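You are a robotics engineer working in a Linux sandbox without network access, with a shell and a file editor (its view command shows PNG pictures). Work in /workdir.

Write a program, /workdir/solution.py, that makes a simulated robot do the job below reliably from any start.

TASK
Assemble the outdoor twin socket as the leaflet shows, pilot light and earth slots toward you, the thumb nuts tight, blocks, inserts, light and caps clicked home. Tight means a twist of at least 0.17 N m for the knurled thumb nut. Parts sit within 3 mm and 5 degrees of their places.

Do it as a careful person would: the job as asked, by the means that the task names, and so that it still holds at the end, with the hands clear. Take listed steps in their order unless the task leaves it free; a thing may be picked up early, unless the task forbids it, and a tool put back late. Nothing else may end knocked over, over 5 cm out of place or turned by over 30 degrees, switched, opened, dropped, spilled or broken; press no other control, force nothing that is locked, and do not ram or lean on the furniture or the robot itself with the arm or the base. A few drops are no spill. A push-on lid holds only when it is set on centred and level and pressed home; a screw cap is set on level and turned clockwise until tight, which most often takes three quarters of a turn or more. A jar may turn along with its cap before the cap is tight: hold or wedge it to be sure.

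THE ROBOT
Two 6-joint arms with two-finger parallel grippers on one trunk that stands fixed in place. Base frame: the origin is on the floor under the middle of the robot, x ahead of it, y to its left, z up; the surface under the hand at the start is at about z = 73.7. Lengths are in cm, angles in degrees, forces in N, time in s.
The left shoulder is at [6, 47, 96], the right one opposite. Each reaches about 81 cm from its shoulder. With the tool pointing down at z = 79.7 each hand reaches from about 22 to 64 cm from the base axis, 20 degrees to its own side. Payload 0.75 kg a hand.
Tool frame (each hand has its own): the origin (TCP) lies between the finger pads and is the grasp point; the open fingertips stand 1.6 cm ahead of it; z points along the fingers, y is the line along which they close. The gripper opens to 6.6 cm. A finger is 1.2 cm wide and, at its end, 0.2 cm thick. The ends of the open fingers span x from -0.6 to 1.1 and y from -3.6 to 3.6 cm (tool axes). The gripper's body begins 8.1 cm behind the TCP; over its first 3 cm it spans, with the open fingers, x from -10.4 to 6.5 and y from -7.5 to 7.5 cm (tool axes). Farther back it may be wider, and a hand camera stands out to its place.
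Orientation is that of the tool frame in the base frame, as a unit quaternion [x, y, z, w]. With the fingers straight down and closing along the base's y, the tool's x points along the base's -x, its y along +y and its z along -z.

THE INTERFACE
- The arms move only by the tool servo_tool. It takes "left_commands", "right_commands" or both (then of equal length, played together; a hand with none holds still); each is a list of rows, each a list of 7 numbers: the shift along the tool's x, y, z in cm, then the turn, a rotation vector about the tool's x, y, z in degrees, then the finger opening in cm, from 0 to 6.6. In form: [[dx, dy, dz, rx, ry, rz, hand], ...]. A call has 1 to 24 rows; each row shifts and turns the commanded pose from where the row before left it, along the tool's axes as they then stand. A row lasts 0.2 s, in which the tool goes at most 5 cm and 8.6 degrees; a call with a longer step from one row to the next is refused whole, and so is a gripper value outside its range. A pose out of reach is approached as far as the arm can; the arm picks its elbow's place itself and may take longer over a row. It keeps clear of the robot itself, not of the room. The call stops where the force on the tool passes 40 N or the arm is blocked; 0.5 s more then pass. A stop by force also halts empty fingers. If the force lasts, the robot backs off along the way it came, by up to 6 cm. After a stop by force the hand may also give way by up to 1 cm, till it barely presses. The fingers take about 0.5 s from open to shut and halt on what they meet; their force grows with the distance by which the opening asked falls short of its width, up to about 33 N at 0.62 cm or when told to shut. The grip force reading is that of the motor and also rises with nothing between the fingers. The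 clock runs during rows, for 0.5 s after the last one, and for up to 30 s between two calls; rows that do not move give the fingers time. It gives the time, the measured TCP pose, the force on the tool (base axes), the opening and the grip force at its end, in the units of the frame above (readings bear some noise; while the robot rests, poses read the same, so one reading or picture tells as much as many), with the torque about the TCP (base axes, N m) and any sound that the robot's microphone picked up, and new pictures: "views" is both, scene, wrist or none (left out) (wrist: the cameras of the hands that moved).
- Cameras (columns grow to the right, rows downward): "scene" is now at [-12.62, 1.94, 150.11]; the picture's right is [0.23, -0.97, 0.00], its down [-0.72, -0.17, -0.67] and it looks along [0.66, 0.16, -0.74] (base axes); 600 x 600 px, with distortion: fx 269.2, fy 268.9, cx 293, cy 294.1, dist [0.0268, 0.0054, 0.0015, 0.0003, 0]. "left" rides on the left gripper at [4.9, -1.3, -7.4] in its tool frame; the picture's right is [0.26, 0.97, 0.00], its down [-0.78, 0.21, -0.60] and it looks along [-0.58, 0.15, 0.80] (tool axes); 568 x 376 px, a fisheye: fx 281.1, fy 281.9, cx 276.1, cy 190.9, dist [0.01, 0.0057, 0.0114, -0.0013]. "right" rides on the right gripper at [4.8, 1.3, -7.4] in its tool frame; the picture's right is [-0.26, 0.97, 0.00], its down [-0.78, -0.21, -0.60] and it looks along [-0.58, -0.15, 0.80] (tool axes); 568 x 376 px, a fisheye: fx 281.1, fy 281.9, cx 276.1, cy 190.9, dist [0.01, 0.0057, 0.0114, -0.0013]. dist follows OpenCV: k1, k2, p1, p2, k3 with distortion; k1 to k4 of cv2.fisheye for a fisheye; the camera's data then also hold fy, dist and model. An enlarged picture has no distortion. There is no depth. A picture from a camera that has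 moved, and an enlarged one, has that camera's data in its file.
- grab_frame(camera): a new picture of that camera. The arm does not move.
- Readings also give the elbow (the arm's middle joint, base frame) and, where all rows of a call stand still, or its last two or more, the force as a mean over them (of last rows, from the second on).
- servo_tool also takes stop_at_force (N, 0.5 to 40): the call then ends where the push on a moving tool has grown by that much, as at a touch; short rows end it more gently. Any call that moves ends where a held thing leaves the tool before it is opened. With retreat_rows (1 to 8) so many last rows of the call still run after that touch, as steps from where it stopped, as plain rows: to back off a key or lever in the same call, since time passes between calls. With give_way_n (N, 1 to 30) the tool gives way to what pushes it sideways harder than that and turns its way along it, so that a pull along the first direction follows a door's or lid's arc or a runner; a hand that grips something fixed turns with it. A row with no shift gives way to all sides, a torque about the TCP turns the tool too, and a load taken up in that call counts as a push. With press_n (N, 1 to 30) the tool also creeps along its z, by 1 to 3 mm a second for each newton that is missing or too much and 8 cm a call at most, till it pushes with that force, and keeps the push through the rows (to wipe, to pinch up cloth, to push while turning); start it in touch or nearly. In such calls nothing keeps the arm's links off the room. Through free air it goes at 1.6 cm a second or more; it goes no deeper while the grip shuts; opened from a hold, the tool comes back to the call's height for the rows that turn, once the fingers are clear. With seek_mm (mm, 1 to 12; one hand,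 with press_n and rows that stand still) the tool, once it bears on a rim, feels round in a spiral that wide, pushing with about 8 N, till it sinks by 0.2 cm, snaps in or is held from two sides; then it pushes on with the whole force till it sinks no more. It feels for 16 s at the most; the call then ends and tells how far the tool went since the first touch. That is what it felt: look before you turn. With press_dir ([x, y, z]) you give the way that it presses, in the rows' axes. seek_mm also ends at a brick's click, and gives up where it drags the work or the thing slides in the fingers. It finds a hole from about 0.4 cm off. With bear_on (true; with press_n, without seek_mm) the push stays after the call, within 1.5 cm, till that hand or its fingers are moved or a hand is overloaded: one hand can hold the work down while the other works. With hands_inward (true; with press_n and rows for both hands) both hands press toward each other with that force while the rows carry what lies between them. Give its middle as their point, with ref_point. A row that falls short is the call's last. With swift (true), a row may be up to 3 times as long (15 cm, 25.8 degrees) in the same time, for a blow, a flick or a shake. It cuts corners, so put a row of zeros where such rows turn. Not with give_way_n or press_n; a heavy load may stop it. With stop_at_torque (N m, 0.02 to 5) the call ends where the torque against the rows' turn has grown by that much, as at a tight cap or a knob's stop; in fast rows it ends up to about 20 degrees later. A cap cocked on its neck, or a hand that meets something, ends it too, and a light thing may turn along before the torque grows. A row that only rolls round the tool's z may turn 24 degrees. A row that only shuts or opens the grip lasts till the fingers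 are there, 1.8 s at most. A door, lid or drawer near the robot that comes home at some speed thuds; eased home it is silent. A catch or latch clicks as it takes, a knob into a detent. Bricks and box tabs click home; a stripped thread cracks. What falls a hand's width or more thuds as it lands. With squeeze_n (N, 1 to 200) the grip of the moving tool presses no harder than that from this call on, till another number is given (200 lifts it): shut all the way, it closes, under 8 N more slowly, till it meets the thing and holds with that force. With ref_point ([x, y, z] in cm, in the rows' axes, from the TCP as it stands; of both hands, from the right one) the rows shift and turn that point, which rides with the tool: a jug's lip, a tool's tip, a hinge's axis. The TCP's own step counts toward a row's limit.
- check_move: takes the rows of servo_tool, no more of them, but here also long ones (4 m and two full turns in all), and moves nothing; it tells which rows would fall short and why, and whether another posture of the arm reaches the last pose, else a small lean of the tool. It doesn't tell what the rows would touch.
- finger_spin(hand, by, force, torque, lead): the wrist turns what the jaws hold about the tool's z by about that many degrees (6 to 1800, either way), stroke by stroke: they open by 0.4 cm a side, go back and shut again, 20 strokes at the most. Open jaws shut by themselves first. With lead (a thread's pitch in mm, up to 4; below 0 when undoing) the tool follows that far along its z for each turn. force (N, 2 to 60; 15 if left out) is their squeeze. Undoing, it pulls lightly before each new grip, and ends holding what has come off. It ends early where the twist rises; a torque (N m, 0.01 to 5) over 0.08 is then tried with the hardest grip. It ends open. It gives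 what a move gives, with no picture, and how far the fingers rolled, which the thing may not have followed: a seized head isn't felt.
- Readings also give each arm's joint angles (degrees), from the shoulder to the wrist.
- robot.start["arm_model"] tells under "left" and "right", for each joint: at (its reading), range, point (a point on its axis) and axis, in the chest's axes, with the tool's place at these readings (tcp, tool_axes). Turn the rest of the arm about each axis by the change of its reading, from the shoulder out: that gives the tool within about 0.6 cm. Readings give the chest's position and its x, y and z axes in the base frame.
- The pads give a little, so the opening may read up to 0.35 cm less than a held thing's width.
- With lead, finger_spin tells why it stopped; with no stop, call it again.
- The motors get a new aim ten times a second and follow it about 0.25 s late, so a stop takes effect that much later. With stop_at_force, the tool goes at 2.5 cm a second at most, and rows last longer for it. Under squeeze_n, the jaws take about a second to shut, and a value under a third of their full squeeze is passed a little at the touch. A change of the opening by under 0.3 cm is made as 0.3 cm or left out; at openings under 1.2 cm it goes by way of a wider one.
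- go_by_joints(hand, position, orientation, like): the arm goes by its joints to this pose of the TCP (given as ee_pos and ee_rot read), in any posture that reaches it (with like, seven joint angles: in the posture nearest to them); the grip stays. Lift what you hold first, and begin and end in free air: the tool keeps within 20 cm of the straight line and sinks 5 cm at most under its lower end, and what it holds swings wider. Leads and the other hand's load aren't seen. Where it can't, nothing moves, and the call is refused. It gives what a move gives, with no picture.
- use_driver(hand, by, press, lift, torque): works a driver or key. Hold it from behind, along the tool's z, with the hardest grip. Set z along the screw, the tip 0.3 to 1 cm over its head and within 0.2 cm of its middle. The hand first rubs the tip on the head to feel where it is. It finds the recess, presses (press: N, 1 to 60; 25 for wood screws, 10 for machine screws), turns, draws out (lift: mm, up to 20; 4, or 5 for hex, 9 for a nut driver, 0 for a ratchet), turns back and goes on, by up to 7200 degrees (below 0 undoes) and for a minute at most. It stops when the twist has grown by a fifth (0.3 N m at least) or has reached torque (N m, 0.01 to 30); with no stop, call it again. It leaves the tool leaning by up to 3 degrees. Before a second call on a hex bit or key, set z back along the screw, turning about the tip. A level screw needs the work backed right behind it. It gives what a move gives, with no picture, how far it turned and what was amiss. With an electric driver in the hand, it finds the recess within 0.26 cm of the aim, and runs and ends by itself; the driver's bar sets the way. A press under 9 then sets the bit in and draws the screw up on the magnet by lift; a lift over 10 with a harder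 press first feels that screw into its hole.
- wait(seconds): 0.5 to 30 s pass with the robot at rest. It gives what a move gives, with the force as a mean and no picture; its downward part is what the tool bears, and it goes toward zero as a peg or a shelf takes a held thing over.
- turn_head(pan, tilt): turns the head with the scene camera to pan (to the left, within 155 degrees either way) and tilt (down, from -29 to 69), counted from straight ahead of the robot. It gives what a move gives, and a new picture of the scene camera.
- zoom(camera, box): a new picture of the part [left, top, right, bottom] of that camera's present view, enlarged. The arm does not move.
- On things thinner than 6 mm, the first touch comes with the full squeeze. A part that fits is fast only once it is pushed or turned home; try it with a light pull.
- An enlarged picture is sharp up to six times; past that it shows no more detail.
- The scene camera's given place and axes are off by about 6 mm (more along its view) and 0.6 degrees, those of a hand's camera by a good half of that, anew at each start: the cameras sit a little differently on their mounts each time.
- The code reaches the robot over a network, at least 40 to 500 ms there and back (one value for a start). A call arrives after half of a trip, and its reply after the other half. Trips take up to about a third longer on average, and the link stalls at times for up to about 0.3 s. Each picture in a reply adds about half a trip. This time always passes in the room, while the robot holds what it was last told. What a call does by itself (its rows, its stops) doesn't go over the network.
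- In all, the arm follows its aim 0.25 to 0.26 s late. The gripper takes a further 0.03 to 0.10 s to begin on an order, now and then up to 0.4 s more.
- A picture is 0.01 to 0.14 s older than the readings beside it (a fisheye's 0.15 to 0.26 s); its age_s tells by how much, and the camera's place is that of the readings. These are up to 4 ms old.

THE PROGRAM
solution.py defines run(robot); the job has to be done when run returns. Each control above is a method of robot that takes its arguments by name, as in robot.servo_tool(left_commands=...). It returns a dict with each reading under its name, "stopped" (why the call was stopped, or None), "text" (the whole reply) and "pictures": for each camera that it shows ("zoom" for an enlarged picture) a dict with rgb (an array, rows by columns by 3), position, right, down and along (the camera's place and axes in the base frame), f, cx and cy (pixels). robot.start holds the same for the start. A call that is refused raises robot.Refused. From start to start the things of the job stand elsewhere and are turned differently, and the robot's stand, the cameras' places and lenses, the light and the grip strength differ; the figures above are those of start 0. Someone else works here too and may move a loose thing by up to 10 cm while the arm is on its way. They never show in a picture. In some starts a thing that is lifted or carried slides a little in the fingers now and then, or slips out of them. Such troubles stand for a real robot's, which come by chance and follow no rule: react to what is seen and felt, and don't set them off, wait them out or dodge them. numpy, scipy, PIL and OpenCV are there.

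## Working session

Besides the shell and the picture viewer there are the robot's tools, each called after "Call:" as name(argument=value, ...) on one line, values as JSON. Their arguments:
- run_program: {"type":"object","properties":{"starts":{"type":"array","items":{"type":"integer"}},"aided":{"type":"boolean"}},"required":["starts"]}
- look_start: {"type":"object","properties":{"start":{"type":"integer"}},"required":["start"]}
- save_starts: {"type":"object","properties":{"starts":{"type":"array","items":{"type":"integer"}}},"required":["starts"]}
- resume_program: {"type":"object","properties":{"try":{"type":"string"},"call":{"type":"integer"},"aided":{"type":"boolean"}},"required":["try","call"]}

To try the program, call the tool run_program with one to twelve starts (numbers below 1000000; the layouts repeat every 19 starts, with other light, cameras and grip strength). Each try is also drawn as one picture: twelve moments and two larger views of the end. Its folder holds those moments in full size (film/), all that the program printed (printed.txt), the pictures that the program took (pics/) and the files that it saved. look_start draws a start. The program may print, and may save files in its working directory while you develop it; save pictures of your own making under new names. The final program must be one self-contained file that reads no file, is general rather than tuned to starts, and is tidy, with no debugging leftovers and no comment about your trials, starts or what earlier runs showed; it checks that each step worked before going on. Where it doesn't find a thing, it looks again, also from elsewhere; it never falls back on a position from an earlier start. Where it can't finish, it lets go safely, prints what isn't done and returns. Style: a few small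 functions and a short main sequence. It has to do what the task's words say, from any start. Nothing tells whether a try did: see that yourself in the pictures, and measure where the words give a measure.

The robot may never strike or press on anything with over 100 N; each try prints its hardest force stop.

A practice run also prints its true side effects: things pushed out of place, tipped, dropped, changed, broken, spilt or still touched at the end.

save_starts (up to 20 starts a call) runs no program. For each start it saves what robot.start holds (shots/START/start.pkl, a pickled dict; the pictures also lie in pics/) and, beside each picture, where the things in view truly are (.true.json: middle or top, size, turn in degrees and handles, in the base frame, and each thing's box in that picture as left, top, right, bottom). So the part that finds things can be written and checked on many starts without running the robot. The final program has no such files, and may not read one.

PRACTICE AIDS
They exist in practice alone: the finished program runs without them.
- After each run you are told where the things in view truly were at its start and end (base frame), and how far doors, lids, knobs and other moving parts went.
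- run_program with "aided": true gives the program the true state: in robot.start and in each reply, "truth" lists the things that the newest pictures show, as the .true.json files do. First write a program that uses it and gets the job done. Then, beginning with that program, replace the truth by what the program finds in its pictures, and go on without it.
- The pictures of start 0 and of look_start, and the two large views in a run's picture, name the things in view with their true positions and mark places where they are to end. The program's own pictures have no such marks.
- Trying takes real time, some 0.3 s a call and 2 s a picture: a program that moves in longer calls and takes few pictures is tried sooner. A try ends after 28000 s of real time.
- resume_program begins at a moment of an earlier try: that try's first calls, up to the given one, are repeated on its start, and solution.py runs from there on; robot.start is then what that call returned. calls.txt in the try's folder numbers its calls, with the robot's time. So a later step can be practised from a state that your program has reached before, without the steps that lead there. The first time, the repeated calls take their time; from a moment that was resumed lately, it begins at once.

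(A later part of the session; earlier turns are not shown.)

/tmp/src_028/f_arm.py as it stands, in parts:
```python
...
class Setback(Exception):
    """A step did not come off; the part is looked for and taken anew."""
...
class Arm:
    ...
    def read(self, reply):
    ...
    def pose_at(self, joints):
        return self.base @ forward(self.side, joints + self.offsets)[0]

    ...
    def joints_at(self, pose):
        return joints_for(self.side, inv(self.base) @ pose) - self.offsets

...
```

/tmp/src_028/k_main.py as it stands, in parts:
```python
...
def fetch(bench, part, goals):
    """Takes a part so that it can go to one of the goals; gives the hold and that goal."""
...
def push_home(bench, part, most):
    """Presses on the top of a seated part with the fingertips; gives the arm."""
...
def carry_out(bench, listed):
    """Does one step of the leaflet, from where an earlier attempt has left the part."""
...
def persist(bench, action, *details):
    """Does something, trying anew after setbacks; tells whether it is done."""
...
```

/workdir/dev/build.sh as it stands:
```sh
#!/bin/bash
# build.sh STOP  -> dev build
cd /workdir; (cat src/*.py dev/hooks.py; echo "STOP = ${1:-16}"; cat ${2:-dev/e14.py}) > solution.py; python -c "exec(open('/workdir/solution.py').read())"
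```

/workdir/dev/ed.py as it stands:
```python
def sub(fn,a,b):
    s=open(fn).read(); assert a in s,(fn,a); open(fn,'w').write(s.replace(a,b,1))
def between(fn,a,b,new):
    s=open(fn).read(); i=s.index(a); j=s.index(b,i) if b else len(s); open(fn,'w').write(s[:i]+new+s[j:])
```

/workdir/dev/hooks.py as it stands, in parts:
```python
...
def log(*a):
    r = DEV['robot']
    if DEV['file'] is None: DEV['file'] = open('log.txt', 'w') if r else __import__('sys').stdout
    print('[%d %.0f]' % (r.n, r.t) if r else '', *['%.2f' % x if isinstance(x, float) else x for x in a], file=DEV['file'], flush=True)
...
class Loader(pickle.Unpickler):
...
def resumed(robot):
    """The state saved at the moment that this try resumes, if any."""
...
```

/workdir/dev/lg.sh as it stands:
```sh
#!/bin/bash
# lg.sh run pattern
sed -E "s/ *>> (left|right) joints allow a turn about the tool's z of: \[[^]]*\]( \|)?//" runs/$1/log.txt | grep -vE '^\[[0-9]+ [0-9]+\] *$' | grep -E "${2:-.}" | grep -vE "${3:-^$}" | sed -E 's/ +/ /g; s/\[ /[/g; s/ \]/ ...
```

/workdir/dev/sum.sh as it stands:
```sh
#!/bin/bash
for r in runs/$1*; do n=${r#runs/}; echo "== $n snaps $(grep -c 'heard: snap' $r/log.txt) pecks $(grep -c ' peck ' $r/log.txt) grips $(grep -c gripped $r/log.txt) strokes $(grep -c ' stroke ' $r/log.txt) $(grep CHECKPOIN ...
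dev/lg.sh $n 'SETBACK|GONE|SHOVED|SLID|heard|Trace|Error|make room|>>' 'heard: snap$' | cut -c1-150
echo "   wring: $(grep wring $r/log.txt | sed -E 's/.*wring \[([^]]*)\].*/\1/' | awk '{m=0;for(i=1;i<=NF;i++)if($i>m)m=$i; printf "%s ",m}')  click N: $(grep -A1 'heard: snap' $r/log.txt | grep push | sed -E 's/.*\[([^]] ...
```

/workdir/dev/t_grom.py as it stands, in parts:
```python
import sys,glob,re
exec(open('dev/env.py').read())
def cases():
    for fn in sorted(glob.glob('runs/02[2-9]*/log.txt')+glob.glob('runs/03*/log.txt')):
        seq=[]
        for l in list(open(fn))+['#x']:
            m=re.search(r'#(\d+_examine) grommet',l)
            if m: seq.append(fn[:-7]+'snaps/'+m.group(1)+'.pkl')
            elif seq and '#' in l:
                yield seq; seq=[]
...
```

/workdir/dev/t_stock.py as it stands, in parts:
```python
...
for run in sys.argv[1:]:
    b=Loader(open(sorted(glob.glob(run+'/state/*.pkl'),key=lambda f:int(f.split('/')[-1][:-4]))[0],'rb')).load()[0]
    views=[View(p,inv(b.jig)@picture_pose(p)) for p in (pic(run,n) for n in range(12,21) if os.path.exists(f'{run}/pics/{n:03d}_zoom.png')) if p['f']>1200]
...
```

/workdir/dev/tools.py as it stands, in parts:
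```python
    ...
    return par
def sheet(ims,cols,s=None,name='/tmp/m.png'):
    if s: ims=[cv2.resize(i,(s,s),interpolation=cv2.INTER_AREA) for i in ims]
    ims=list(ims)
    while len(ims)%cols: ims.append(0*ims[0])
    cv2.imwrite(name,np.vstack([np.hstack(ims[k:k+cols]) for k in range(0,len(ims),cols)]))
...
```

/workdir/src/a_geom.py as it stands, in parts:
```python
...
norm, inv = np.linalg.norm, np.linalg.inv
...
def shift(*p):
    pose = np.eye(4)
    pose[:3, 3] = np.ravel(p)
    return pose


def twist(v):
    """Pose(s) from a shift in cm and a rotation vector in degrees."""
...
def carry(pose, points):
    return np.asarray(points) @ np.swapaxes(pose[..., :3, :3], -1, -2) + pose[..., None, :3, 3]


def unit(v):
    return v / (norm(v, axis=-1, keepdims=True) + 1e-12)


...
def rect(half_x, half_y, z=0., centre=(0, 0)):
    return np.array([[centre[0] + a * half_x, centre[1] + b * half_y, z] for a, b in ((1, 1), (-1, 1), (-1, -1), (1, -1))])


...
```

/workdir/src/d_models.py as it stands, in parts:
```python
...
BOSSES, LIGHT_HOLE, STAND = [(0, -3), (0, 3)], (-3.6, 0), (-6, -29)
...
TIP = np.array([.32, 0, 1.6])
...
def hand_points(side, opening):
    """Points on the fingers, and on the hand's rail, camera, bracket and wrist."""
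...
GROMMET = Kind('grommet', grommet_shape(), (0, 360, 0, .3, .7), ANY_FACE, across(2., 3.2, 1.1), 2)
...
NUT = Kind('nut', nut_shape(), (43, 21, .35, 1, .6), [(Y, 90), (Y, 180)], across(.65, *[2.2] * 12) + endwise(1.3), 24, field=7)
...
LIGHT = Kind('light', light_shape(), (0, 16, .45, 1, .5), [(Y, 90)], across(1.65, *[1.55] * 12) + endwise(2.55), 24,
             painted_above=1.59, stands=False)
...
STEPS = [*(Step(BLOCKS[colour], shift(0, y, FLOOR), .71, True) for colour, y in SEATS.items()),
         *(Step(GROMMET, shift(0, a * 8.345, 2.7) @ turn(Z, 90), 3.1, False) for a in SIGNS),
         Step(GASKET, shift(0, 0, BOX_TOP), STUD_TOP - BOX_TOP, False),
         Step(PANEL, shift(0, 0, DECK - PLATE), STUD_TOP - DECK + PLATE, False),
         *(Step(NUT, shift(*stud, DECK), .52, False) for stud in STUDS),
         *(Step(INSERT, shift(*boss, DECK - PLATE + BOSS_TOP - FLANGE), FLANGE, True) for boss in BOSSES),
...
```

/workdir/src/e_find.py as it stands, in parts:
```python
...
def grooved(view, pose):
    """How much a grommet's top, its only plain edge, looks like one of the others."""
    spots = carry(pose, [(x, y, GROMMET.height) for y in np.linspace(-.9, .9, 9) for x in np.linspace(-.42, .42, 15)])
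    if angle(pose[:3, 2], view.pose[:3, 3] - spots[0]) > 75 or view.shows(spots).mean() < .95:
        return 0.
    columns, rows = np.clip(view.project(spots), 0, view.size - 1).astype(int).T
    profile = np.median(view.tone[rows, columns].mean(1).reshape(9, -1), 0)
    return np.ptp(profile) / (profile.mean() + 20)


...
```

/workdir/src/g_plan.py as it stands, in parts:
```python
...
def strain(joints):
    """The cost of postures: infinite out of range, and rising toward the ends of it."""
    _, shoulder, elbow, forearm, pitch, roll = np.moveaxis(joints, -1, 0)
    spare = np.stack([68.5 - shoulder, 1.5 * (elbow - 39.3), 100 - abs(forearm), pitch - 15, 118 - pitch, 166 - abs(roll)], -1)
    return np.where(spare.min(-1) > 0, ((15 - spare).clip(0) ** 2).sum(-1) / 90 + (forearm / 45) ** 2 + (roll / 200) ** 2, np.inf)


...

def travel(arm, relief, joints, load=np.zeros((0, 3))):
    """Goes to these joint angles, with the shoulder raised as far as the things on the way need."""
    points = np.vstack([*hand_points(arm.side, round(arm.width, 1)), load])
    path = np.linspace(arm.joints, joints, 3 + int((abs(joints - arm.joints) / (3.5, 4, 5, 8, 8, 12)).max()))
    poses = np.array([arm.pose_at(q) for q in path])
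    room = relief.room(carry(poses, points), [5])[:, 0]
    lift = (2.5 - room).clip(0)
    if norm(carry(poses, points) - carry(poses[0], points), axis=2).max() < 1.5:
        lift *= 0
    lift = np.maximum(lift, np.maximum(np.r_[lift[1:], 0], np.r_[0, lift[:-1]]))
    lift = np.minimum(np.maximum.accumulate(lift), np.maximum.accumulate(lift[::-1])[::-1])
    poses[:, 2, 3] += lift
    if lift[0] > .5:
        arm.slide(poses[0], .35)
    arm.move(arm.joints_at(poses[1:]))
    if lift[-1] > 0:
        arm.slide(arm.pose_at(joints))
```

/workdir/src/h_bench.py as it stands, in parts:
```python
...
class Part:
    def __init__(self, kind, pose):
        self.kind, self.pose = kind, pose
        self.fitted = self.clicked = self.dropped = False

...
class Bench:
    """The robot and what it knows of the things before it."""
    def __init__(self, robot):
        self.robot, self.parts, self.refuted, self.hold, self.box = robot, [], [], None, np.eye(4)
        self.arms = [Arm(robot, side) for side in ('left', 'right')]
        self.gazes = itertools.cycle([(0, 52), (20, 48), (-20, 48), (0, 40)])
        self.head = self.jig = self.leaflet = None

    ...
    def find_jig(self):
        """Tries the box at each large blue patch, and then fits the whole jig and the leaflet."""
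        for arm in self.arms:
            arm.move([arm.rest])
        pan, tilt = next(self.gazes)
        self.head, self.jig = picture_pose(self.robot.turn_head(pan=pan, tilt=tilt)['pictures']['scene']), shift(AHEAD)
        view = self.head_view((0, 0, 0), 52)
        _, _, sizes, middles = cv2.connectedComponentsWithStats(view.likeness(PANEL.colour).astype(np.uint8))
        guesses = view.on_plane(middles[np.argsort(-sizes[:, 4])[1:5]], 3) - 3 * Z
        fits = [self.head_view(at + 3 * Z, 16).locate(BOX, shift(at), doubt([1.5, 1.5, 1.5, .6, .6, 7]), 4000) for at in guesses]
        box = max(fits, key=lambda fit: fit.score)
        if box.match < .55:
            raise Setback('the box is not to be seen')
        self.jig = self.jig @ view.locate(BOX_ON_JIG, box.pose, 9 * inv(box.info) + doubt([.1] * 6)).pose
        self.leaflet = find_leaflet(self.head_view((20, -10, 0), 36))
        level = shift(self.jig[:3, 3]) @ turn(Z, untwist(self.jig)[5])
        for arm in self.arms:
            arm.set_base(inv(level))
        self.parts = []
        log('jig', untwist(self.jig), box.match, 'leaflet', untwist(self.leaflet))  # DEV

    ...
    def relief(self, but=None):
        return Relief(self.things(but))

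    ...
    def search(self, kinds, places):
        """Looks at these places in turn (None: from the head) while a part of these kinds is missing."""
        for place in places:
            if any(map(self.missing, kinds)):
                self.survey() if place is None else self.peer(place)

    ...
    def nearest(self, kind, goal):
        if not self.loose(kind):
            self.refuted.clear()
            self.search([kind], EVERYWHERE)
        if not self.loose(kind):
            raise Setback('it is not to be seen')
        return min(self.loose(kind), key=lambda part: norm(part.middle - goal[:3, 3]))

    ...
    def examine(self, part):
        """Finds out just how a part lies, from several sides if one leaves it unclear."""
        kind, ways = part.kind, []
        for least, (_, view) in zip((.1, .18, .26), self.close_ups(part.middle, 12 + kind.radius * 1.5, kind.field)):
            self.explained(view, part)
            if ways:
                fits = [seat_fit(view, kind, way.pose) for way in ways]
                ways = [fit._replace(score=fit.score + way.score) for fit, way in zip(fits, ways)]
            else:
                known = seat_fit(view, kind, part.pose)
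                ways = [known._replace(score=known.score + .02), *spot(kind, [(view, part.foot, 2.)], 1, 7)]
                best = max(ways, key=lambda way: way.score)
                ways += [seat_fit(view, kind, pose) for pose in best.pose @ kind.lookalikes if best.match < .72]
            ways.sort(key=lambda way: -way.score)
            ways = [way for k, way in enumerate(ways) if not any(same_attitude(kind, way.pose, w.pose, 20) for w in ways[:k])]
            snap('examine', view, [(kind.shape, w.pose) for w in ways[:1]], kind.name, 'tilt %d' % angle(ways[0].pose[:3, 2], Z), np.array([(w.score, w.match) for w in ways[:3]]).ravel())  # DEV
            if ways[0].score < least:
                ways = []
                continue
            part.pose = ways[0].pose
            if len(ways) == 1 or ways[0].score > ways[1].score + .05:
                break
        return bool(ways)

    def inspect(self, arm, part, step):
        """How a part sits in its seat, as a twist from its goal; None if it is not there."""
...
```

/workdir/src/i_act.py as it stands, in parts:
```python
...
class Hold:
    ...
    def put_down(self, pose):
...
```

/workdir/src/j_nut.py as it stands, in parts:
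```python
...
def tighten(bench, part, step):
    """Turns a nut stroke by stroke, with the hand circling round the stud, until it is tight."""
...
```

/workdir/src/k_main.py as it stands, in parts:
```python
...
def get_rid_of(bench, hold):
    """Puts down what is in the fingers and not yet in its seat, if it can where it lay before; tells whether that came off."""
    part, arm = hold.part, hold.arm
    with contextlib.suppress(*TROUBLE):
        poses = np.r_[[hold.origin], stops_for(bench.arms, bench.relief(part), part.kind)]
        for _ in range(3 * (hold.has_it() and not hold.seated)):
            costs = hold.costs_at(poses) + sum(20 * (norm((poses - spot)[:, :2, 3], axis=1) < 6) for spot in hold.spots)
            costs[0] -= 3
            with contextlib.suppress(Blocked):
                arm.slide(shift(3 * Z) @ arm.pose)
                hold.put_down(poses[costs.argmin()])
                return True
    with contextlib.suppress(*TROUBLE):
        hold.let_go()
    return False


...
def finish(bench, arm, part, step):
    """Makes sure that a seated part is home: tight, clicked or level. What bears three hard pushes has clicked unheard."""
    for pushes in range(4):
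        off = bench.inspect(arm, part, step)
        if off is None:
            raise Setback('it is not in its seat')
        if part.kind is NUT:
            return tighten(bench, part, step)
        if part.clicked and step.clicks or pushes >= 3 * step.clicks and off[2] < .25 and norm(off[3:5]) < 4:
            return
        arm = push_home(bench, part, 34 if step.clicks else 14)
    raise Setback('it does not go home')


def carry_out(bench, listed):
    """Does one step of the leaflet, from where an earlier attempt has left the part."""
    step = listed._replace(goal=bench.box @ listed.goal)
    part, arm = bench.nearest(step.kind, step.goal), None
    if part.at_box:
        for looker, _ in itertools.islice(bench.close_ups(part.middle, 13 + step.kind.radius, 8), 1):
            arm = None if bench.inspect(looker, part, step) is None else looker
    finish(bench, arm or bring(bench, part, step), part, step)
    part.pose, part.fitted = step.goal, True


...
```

```bash
cd /workdir && cat > /tmp/e.py <<'E'
exec(open('dev/ed.py').read())
sub('src/e_find.py','''"""How much a grommet's top, its only plain edge, looks like one of the others."""''','''"""Whether a groove shows on what should be a grommet's top, its only plain edge."""''')
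sub('src/e_find.py',"        return 0.\n    columns","        return False\n    columns")
sub('src/e_find.py',"    return np.ptp(profile) / (profile.mean() + 20)","    return np.ptp(profile) > .14 * (profile.mean() + 20)")
H='src/h_bench.py'
sub(H,"""kind.lookalikes if best.match < .72]
""","""kind.lookalikes if best.match < .72 or kind is GROMMET]
            ways = [way._replace(score=way.score - .1 * (kind is GROMMET and grooved(view, way.pose))) for way in ways]
""")
sub(H,"self.fitted = self.clicked = self.dropped = False","self.fitted = self.clicked = self.dropped = self.stuck = False")
K='src/k_main.py'
between(K,"    for pushes in range(4):","def carry_out(",'''    for pushes in itertools.count():
        off = bench.inspect(arm, part, step)
        if off is None:
            raise Setback('it is not in its seat')
        if part.kind is NUT:
            return tighten(bench, part, step)
        if part.clicked and step.clicks or pushes >= 3 * step.clicks and off[2] < .25 and norm(off[3:5]) < 4:
            return
        if pushes == 4:
            part.stuck = not part.stuck      # it is taken out again after every other such attempt
            raise Setback('it does not go home')
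        arm = push_home(bench, part, 34 if step.clicks else 14 + 4 * pushes)


''')
sub(K,"    if part.at_box:\n","    if part.at_box and not part.stuck:\n")
G='src/g_plan.py'
between(G,"def travel(","    lift = (2.5 - room).clip(0)",'''def skirt(arm, relief, poses):
    """Bends a path sideways, to carry a part round the openings of the box rather than over them."""
    bow = np.outer(np.sin(np.linspace(0, np.pi, len(poses))), [*unit(np.cross(Z, (poses[-1] - poses[0])[:3, 3])), 0, 0, 0])
    bends = np.arange(-14, 15, 2)
    paths = twist(np.multiply.outer(bends, bow)) @ poses
    tips = carry(paths, [TIP])[..., 0, :]
    risk = ((6.5, 9) - abs(tips[..., :2])).min(-1).clip(0, 4)[:, 1:] * norm(np.diff(tips[..., :2], axis=1), axis=-1)
    trouble = np.isinf(strain(arm.joints_at(paths))).sum(1) + (relief.room(tips, [5])[:, 0] < -10)
    return paths[np.argmin(risk.sum(1) + abs(bends) + 99 * trouble)]


def travel(arm, relief, joints, load=np.zeros((0, 3))):
    """Goes to these joint angles, with the shoulder raised as far as the things on the way need."""
    points = np.vstack([*hand_points(arm.side, round(arm.width, 1)), load])
    path = np.linspace(arm.joints, joints, 3 + int((abs(joints - arm.joints) / (3.5, 4, 5, 8, 8, 12)).max()))
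    poses = np.array([arm.pose_at(q) for q in path])
    if len(load):
        poses = skirt(arm, relief, poses)
    room = relief.room(carry(poses, points), [5])[:, 0]
''')
E
python /tmp/e.py; cat > dev/t_skirt.py <<'E'
import sys,re
exec(open('dev/env.py').read())
im=np.full((1000,1500,3),255,'u1'); px=lambda p,o: np.int32(np.c_[o[0]+250-p[:,1]*9, o[1]+200-p[:,0]*9])
for r in sorted(glob.glob('runs/02[59]*')):
    st=sorted(glob.glob(r+'/state/*.pkl'),key=lambda f:int(f.split('/')[-1][:-4]))
    bench=Loader(open(st[0],'rb')).load()[0]; relief=bench.relief(); k='pre'
    for l in open(r+'/log.txt'):
        if 'CHECKPOINT' in l: k=l.split('cpu')[0].split()[-1]
        if ' plan ' in l: arm=bench.arms['right' in l]; q0=np.array(l[l.rindex('[')+1:l.rindex(']')].split(),float)
        if re.search(r'\] place ',l):
            q1=np.array(l[l.rindex('[')+1:l.rindex(']')].split(),float)
            a,b=(arm.joints_at(shift(2.5*Z)@arm.pose_at(q)) for q in (q0,q1))
            poses=np.array([arm.pose_at(q) for q in np.linspace(a,b,3+int((abs(a-b)/(3.5,4,5,8,8,12)).max()))])
            i=dict(pre=0,block=1,grommet=2,nut=3,gasket=4,panel=4).get(k,5); o=(500*(i%3)-60,500*(i//3))
            cv2.polylines(im,[px(rect(5,8.5),o)]+[px(rect(1.4,1.7,0,c),o) for c in BOSSES],True,(255,0,0),1)
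            cv2.polylines(im,[px(carry(poses,[TIP])[:,0],o)],False,(200,200,200),1)
            cv2.polylines(im,[px(carry(skirt(arm,relief,poses),[TIP])[:,0],o)],False,(0,0,200),1)
cv2.imwrite('/tmp/m.png',im[:900])
E
python dev/t_skirt.py
```

```text
/workdir/dev/t_skirt.py:6: DeprecationWarning: Pickle, copy, and deepcopy support will be removed from itertools in Python 3.14.
  bench=Loader(open(st[0],'rb')).load()[0]; relief=bench.relief(); k='pre'
```

View /tmp/m.png

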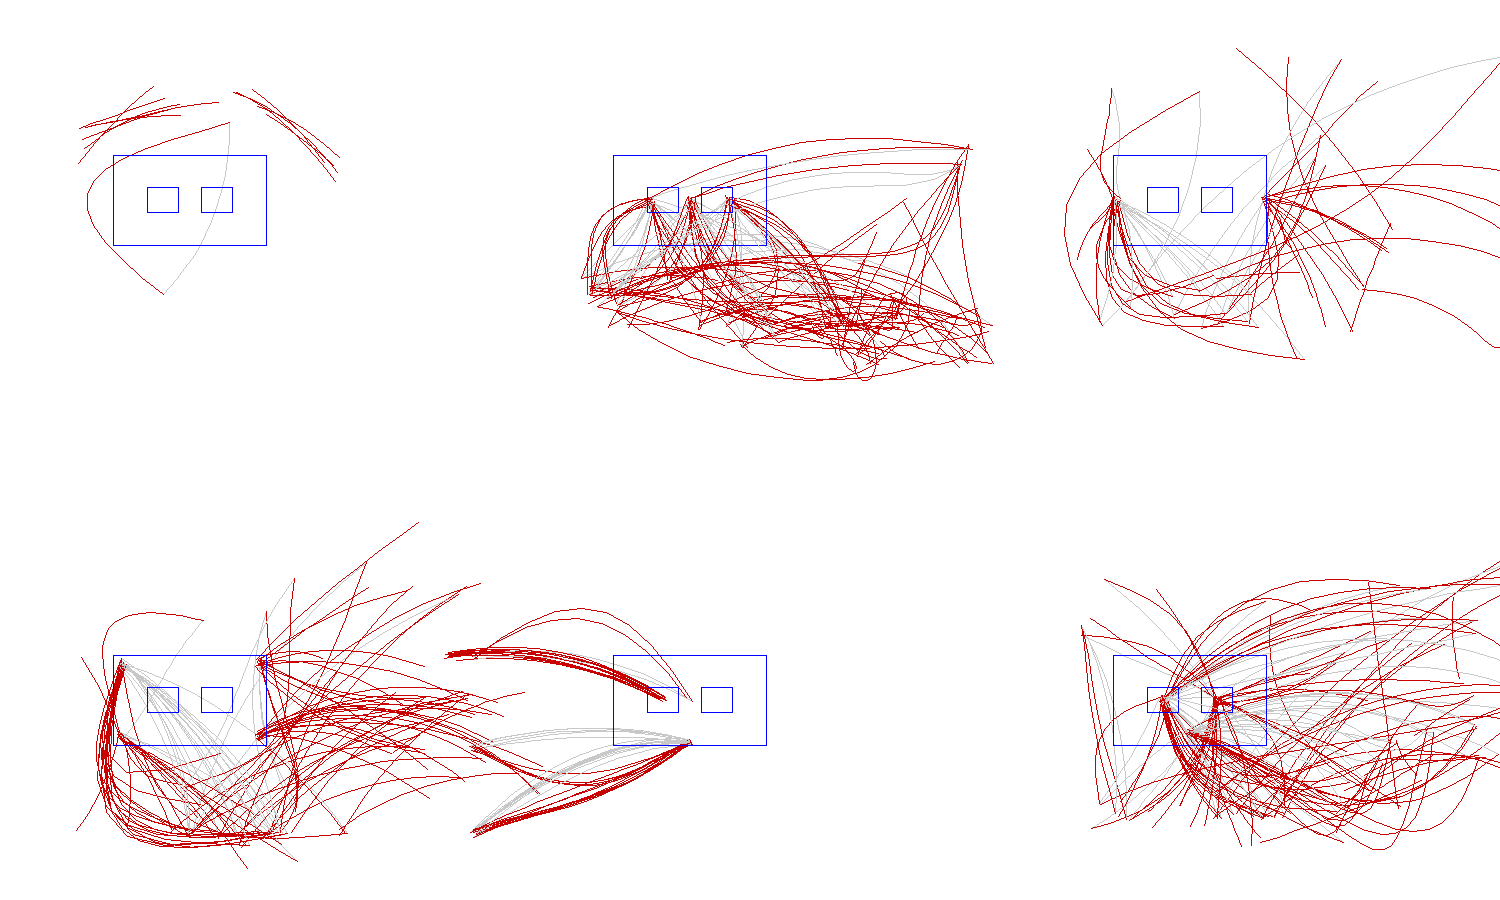

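```bash
cd /workdir && cat > /tmp/e.py <<'E'
exec(open('dev/ed.py').read())
G='src/g_plan.py'
between(G,"    risk = ((6.5, 9)","    return paths[np.argmin",'''    over = ((6.5, 9) - abs(tips[..., :2])).min(-1).clip(0, 4)
    risk = over[:, 1:] * norm(np.diff(tips[..., :2], axis=1), axis=-1) * (over[0, -1] < 1.7)
    trouble = np.isinf(strain(arm.joints_at(paths))).sum(1) + (relief.room(tips, [5])[:, 0] < -10)
''')
sub(G,'''to carry a part round the openings of the box rather than over them."""''','''to carry a part round the openings of the box unless it is bound for them."""''')
sub(G,"3 + int((abs(joints - arm.joints) / (3.5, 4, 5, 8, 8, 12)).max()))","3 + min(len(load), 2) + int((abs(joints - arm.joints) / (3.5, 4, 5, 8, 8, 12)).max()))")
E
python /tmp/e.py; cat > dev/e17.py <<'E'
def run(robot):
    robot, bench = resumed(robot)
    try:
        bench = Bench(robot); persist(bench, Bench.find_jig); persist(bench, get_bearings)
        for kind in (LIGHT, LIGHT):
            def go(bench):
                part = bench.nearest(kind, np.eye(4))
                hold, goal = fetch(bench, part, STEPS[13].goal @ kind.twins)
                hold.put_down(hold.origin)
            log('STEP', persist(bench, go)); break
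    except Exception: log(traceback.format_exc())
E
dev/build.sh 16 dev/e17.py
```

```text
(no output)
```

Call:
run_program(starts=[115,70,109,20], aided=true)

```text
start 115: the program ran to its end; ended at 251 s after 135 calls; force stops 0; side effects: none; picture: runs/031_start115/film.png
truly, at the start (base frame, cm): orange gasket middle [34.5, 28.6, 77.3], turned -85.0 degrees; blue socket panel middle [49.4, 29.9, 78.0], turned -85.0 degrees; grey cable grommet middle [47.9, -32.5, 76.4], turned 129.0 degrees; grey cable grommet middle [41.6, -7.0, 77.4], turned -140.0 degrees; red terminal block middle [34.3, -11.9, 76.6], turned 35.0 degrees; blue terminal block middle [30.9, -25.5, 76.6], turned -74.0 degrees; green terminal block middle [30.8, -16.9, 76.6], turned -134.0 degrees; knurled thumb nut middle [31.8, 11.7, 76.5], turned -11.0 degrees; knurled thumb nut middle [52.1, -20.6, 76.5], turned 87.0 degrees; knurled thumb nut middle [49.1, -25.6, 76.5], turned -21.0 degrees; knurled thumb nut middle [42.3, -28.0, 76.5], turned 132.0 degrees; cream socket insert middle [57.4, -2.1, 77.5], turned -152.0 degrees; grey weather cap middle [62.6, -28.7, 76.7], turned -13.0 degrees; cream socket insert middle [61.2, -16.8, 77.5], turned -108.0 degrees; grey weather cap middle [33.1, 2.8, 77.1], turned -37.0 degrees; red pilot light middle [42.4, -20.6, 76.6], turned -157.0 degrees
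truly, at the end (base frame, cm): orange gasket middle [34.5, 28.6, 77.3], turned -85.0 degrees; blue socket panel middle [49.4, 29.9, 78.0], turned -85.0 degrees; grey cable grommet middle [47.9, -32.5, 76.4], turned 129.0 degrees; grey cable grommet middle [41.6, -7.0, 77.4], turned -140.0 degrees; red terminal block middle [34.3, -11.9, 76.6], turned 35.0 degrees; blue terminal block middle [30.9, -25.5, 76.6], turned -74.0 degrees; green terminal block middle [30.8, -16.9, 76.6], turned -134.0 degrees; knurled thumb nut middle [31.8, 11.7, 76.5], turned -11.0 degrees; knurled thumb nut middle [52.1, -20.6, 76.5], turned 87.0 degrees; knurled thumb nut middle [49.1, -25.6, 76.5], turned -21.0 degrees; knurled thumb nut middle [42.3, -28.0, 76.5], turned 132.0 degrees; cream socket insert middle [57.4, -2.1, 77.5], turned -152.0 degrees; grey weather cap middle [62.6, -28.8, 76.7], turned -13.0 degrees; cream socket insert middle [61.2, -16.8, 77.5], turned -108.0 degrees; grey weather cap middle [33.1, 2.8, 77.1], turned -37.0 degrees; red pilot light middle [32.3, -1.7, 76.6], turned 115.0 degrees

start 70: the program ran to its end; ended at 152 s after 75 calls; force stops 0; side effects: none; picture: runs/031_start70/film.png
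truly, at the start (base frame, cm): orange gasket middle [38.0, 24.6, 76.3], turned -86.0 degrees; blue socket panel middle [53.0, 25.6, 77.1], turned -86.0 degrees; grey cable grommet middle [49.4, -14.9, 76.4], turned 155.0 degrees; grey cable grommet middle [43.7, -12.9, 76.4], turned 111.0 degrees; red terminal block middle [35.4, -23.5, 75.7], turned -63.0 degrees; blue terminal block middle [37.6, -33.3, 75.7], turned 117.0 degrees; green terminal block middle [37.1, -19.2, 75.7], turned -108.0 degrees; knurled thumb nut middle [52.7, -41.3, 74.5], turned 121.0 degrees; knurled thumb nut middle [60.5, 5.0, 75.5], turned -80.0 degrees; knurled thumb nut middle [46.9, -33.6, 75.5], turned 123.0 degrees; knurled thumb nut middle [51.7, -27.9, 75.5], turned -89.0 degrees; cream socket insert middle [62.6, -1.1, 76.6], turned -40.0 degrees; grey weather cap middle [62.8, -28.1, 76.1], turned -86.0 degrees; cream socket insert middle [62.8, -15.4, 76.6], turned -101.0 degrees; grey weather cap middle [37.8, -4.4, 76.1], turned 48.0 degrees; red pilot light middle [44.2, -25.7, 75.7], turned 172.0 degrees
truly, at the end (base frame, cm): orange gasket middle [38.0, 24.4, 76.3], turned -86.0 degrees; blue socket panel middle [53.0, 25.5, 77.1], turned -86.0 degrees; grey cable grommet middle [49.4, -15.0, 76.4], turned 155.0 degrees; grey cable grommet middle [43.7, -13.1, 76.4], turned 111.0 degrees; red terminal block middle [35.4, -23.6, 75.7], turned -63.0 degrees; blue terminal block middle [37.6, -33.4, 75.7], turned 117.0 degrees; green terminal block middle [37.1, -19.3, 75.7], turned -108.0 degrees; knurled thumb nut middle [52.7, -41.3, 74.5], turned 121.0 degrees; knurled thumb nut middle [60.5, 4.9, 75.5], turned -80.0 degrees; knurled thumb nut middle [46.9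, -33.7, 75.5], turned 123.0 degrees; knurled thumb nut middle [51.7, -28.0, 75.5], turned -89.0 degrees; cream socket insert middle [62.6, -1.2, 76.6], turned -40.0 degrees; grey weather cap middle [62.9, -28.2, 76.1], turned -86.0 degrees; cream socket insert middle [62.8, -15.4, 76.6], turned -101.0 degrees; grey weather cap middle [37.8, -4.5, 76.1], turned 48.0 degrees; red pilot light middle [44.1, -26.0, 75.6], turned -98.0 degrees

start 109: the program ran to its end; ended at 168 s after 77 calls; force stops 0; side effects: none; picture: runs/031_start109/film.png
truly, at the start (base frame, cm): orange gasket middle [34.2, 32.0, 77.4], turned -89.0 degrees; blue socket panel middle [49.2, 32.2, 78.1], turned -89.0 degrees; grey cable grommet middle [26.8, -5.2, 77.5], turned 131.0 degrees; grey cable grommet middle [57.7, -12.6, 77.5], turned 146.0 degrees; red terminal block middle [32.1, -13.2, 76.7], turned 55.0 degrees; blue terminal block middle [27.0, -14.4, 76.7], turned 159.0 degrees; green terminal block middle [26.9, -26.0, 76.7], turned 134.0 degrees; knurled thumb nut middle [57.6, -24.1, 76.6], turned -94.0 degrees; knurled thumb nut middle [29.2, 3.2, 76.6], turned -147.0 degrees; knurled thumb nut middle [43.2, -20.7, 76.6], turned 164.0 degrees; knurled thumb nut middle [39.2, -18.4, 76.6], turned 106.0 degrees; cream socket insert middle [36.4, -31.1, 76.6], turned 163.0 degrees; grey weather cap middle [51.3, -16.4, 77.2], turned 157.0 degrees; cream socket insert middle [54.0, -0.9, 77.6], turned 156.0 degrees; grey weather cap middle [57.2, 12.3, 77.2], turned -162.0 degrees; red pilot light middle [37.7, -24.6, 76.7], turned -29.0 degrees
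truly, at the end (base frame, cm): orange gasket middle [34.2, 32.0, 77.4], turned -89.0 degrees; blue socket panel middle [49.2, 32.2, 78.1], turned -89.0 degrees; grey cable grommet middle [26.8, -5.2, 77.5], turned 131.0 degrees; grey cable grommet middle [57.7, -12.6, 77.5], turned 146.0 degrees; red terminal block middle [32.1, -13.2, 76.7], turned 55.0 degrees; blue terminal block middle [27.0, -14.4, 76.7], turned 159.0 degrees; green terminal block middle [26.9, -26.0, 76.7], turned 134.0 degrees; knurled thumb nut middle [57.6, -24.1, 76.6], turned -94.0 degrees; knurled thumb nut middle [29.2, 3.2, 76.6], turned -147.0 degrees; knurled thumb nut middle [43.2, -20.7, 76.6], turned 164.0 degrees; knurled thumb nut middle [39.2, -18.4, 76.6], turned 106.0 degrees; cream socket insert middle [36.4, -31.1, 76.6], turned 163.0 degrees; grey weather cap middle [51.3, -16.4, 77.2], turned 157.0 degrees; cream socket insert middle [54.0, -0.9, 77.6], turned 156.0 degrees; grey weather cap middle [57.2, 12.3, 77.2], turned -162.0 degrees; red pilot light middle [38.0, -24.1, 76.7], turned 61.0 degrees

start 20: the program ran to its end; ended at 230 s after 102 calls; force stops 0; side effects: none; picture: runs/031_start20/film.png
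truly, at the start (base frame, cm): orange gasket middle [34.5, 28.6, 75.8], turned -85.0 degrees; blue socket panel middle [49.4, 29.9, 76.5], turned -85.0 degrees; grey cable grommet middle [47.9, -32.5, 74.9], turned 129.0 degrees; grey cable grommet middle [41.6, -7.0, 75.8], turned -140.0 degrees; red terminal block middle [34.3, -11.9, 75.1], turned 35.0 degrees; blue terminal block middle [30.9, -25.5, 75.1], turned -74.0 degrees; green terminal block middle [30.8, -16.9, 75.1], turned -134.0 degrees; knurled thumb nut middle [31.8, 11.7, 75.0], turned -11.0 degrees; knurled thumb nut middle [52.1, -20.6, 75.0], turned 87.0 degrees; knurled thumb nut middle [49.1, -25.6, 75.0], turned -21.0 degrees; knurled thumb nut middle [42.3, -27.9, 75.0], turned 132.0 degrees; cream socket insert middle [57.4, -2.1, 76.0], turned -152.0 degrees; grey weather cap middle [62.6, -28.7, 75.2], turned -13.0 degrees; cream socket insert middle [61.2, -16.8, 76.0], turned -108.0 degrees; grey weather cap middle [33.1, 2.8, 75.6], turned -37.0 degrees; red pilot light middle [42.4, -20.6, 75.1], turned -157.0 degrees
truly, at the end (base frame, cm): orange gasket middle [34.5, 28.6, 75.8], turned -85.0 degrees; blue socket panel middle [49.4, 29.9, 76.5], turned -85.0 degrees; grey cable grommet middle [47.9, -32.5, 74.9], turned 129.0 degrees; grey cable grommet middle [41.6, -7.0, 75.8], turned -140.0 degrees; red terminal block middle [34.3, -11.9, 75.1], turned 35.0 degrees; blue terminal block middle [30.9, -25.5, 75.1], turned -74.0 degrees; green terminal block middle [30.8, -16.9, 75.1], turned -134.0 degrees; knurled thumb nut middle [31.8, 11.7, 75.0], turned -11.0 degrees; knurled thumb nut middle [52.1, -20.6, 75.0], turned 87.0 degrees; knurled thumb nut middle [49.1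, -25.6, 75.0], turned -21.0 degrees; knurled thumb nut middle [42.3, -27.9, 75.0], turned 132.0 degrees; cream socket insert middle [57.4, -2.1, 76.0], turned -152.0 degrees; grey weather cap middle [62.6, -28.7, 75.2], turned -13.0 degrees; cream socket insert middle [61.2, -16.8, 76.0], turned -108.0 degrees; grey weather cap middle [33.1, 2.8, 75.6], turned -37.0 degrees; red pilot light middle [37.7, -7.1, 75.1], turned 35.0 degrees
```

```bash
cd /workdir && for s in 115 20 70 109; do echo == $s; dev/lg.sh 031_start$s 'plan|gripped|SETBACK|place|examine|STEP|Error' | cut -c1-125; done
```

```text
== 115
[65 134] #025_examine light tilt 89 [0.3 0.62 0.1 0.35 0.05 0.36]
[65 134] plan right cost 11.4 take 0.4 w 2.55 tilt 6 skew [-0. -0. -0.] [40. 36. 92. -8. 54. -65.]
[71 147] gripped 2.44 of 2.55 force 29.00 off [-0.04 -0. -0.12 0. 0.07 -0.]
[73 148] place 124 24 10.98 [-10.36 -13.12 0.8 -90.73 52.38 90.73] [52. 48. 70. 1. 68. 14.]
[85 164] #029_examine light tilt 89 [0.33 0.64 0.1 0.33 -0. 0.3]
[85 164] plan left cost 7.0 take 1.3 w 1.55 tilt 29 skew [0. -0. 0.] [-60. 48. 74. 2. 29. -8.]
[91 185] SETBACK it is not where it was 
[117 215] #032_examine light tilt 89 [0.34 0.66 0.11 0.35 0.07 0.3]
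[117 215] plan left cost 8.0 take 3.6 w 1.55 tilt 35 skew [0. 0. -0.] [-74. 59. 55. 34. 77. -112.]
[126 240] gripped 1.40 of 1.55 force 28.40 off [0.01 -0. 0.02 -0. -0.02 0.]
[128 241] place 8 24 4.42 [-3.6 0. 5.96 0. 0. 120.] [-65. 58. 54. 50. 86. 65.]
[135 250] STEP True
== 20
[63 154] #025_examine light tilt 89 [0.4 0.73 0.06 0.37 0.04 0.26]
[63 154] plan right cost 11.5 take 0.4 w 2.55 tilt 6 skew [-0. -0. 0.] [40. 38. 92. -8. 52. -64.]
[69 167] gripped 2.45 of 2.55 force 31.20 off [0.05 -0. -0.14 0. 0.03 -0.]
[71 169] place 124 24 11.11 [-10.36 -13.12 0.8 -90.73 52.38 90.73] [52. 49. 71. 1. 66. 13.]
[83 188] #029_examine light tilt 90 [0.37 0.7 0.12 0.37 0.07 0.31]
[83 188] plan left cost 7.1 take 1.5 w 1.55 tilt 30 skew [-0. -0. -0.] [-60. 50. 75. 4. 26. -11.]
[93 216] gripped 1.42 of 1.55 force 31.00 off [0.03 0. 0.03 -0. 0.08 -0.]
[95 218] place 1 24 5.60 [-3.6 0. 5.96 0. 0. 15.] [-67. 51. 74. 63. 71. 58.]
[102 230] STEP True
== 70
[61 132] #025_examine light tilt 89 [0.36 0.7 0.06 0.29 0.06 0.3]
[61 132] plan right cost 15.2 take 7.4 w 1.55 tilt 33 skew [0. -0. -0.] [44. 34. 108. -54. 45. 85.]
[66 142] gripped 1.44 of 1.55 force 33.00 off [-0.07 -0. 0.01 0. 0.15 -0.]
[68 144] place 6 24 7.81 [-3.6 0. 5.96 0. 0. 90.] [34. 61. 53. 64. 70. 73.]
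[75 152] STEP True
== 109
[61 142] #025_examine light tilt 89 [0.25 0.66 0.11 0.35 -0.02 0.4]
[61 142] plan right cost 9.1 take 2.3 w 1.55 tilt 47 skew [-0. -0. 0.] [18. 48. 86. 31. 84. 31.]
[68 156] gripped 1.41 of 1.55 force 28.80 off [0.04 -0. 0.02 0. 0.43 0.]
[70 158] place 5 24 6.77 [-3.6 0. 5.96 0. 0. 75.] [54. 44. 73. 33. 26. -49.]
[77 168] STEP True
```

```bash
cd /workdir && cat > /tmp/e.py <<'E'
exec(open('dev/ed.py').read())
H='src/h_bench.py'
sub(H,"self.gazes = itertools.cycle([(0, 52), (20, 48), (-20, 48), (0, 40)])","self.gazes = collections.deque([(0, 52), (20, 48), (-20, 48), (0, 40)])")
sub(H,"pan, tilt = next(self.gazes)","pan, tilt = self.gazes[0]")
sub(H,"""        if box.match < .55:
""","""        if box.match < .55:
            self.gazes.rotate(-1)
""")
E
python /tmp/e.py; sed -i "s/'heard: snap\$'/'heard: snap\$|torque grew'/" dev/sum.sh; dev/build.sh 16
```

```text
(no output)
```

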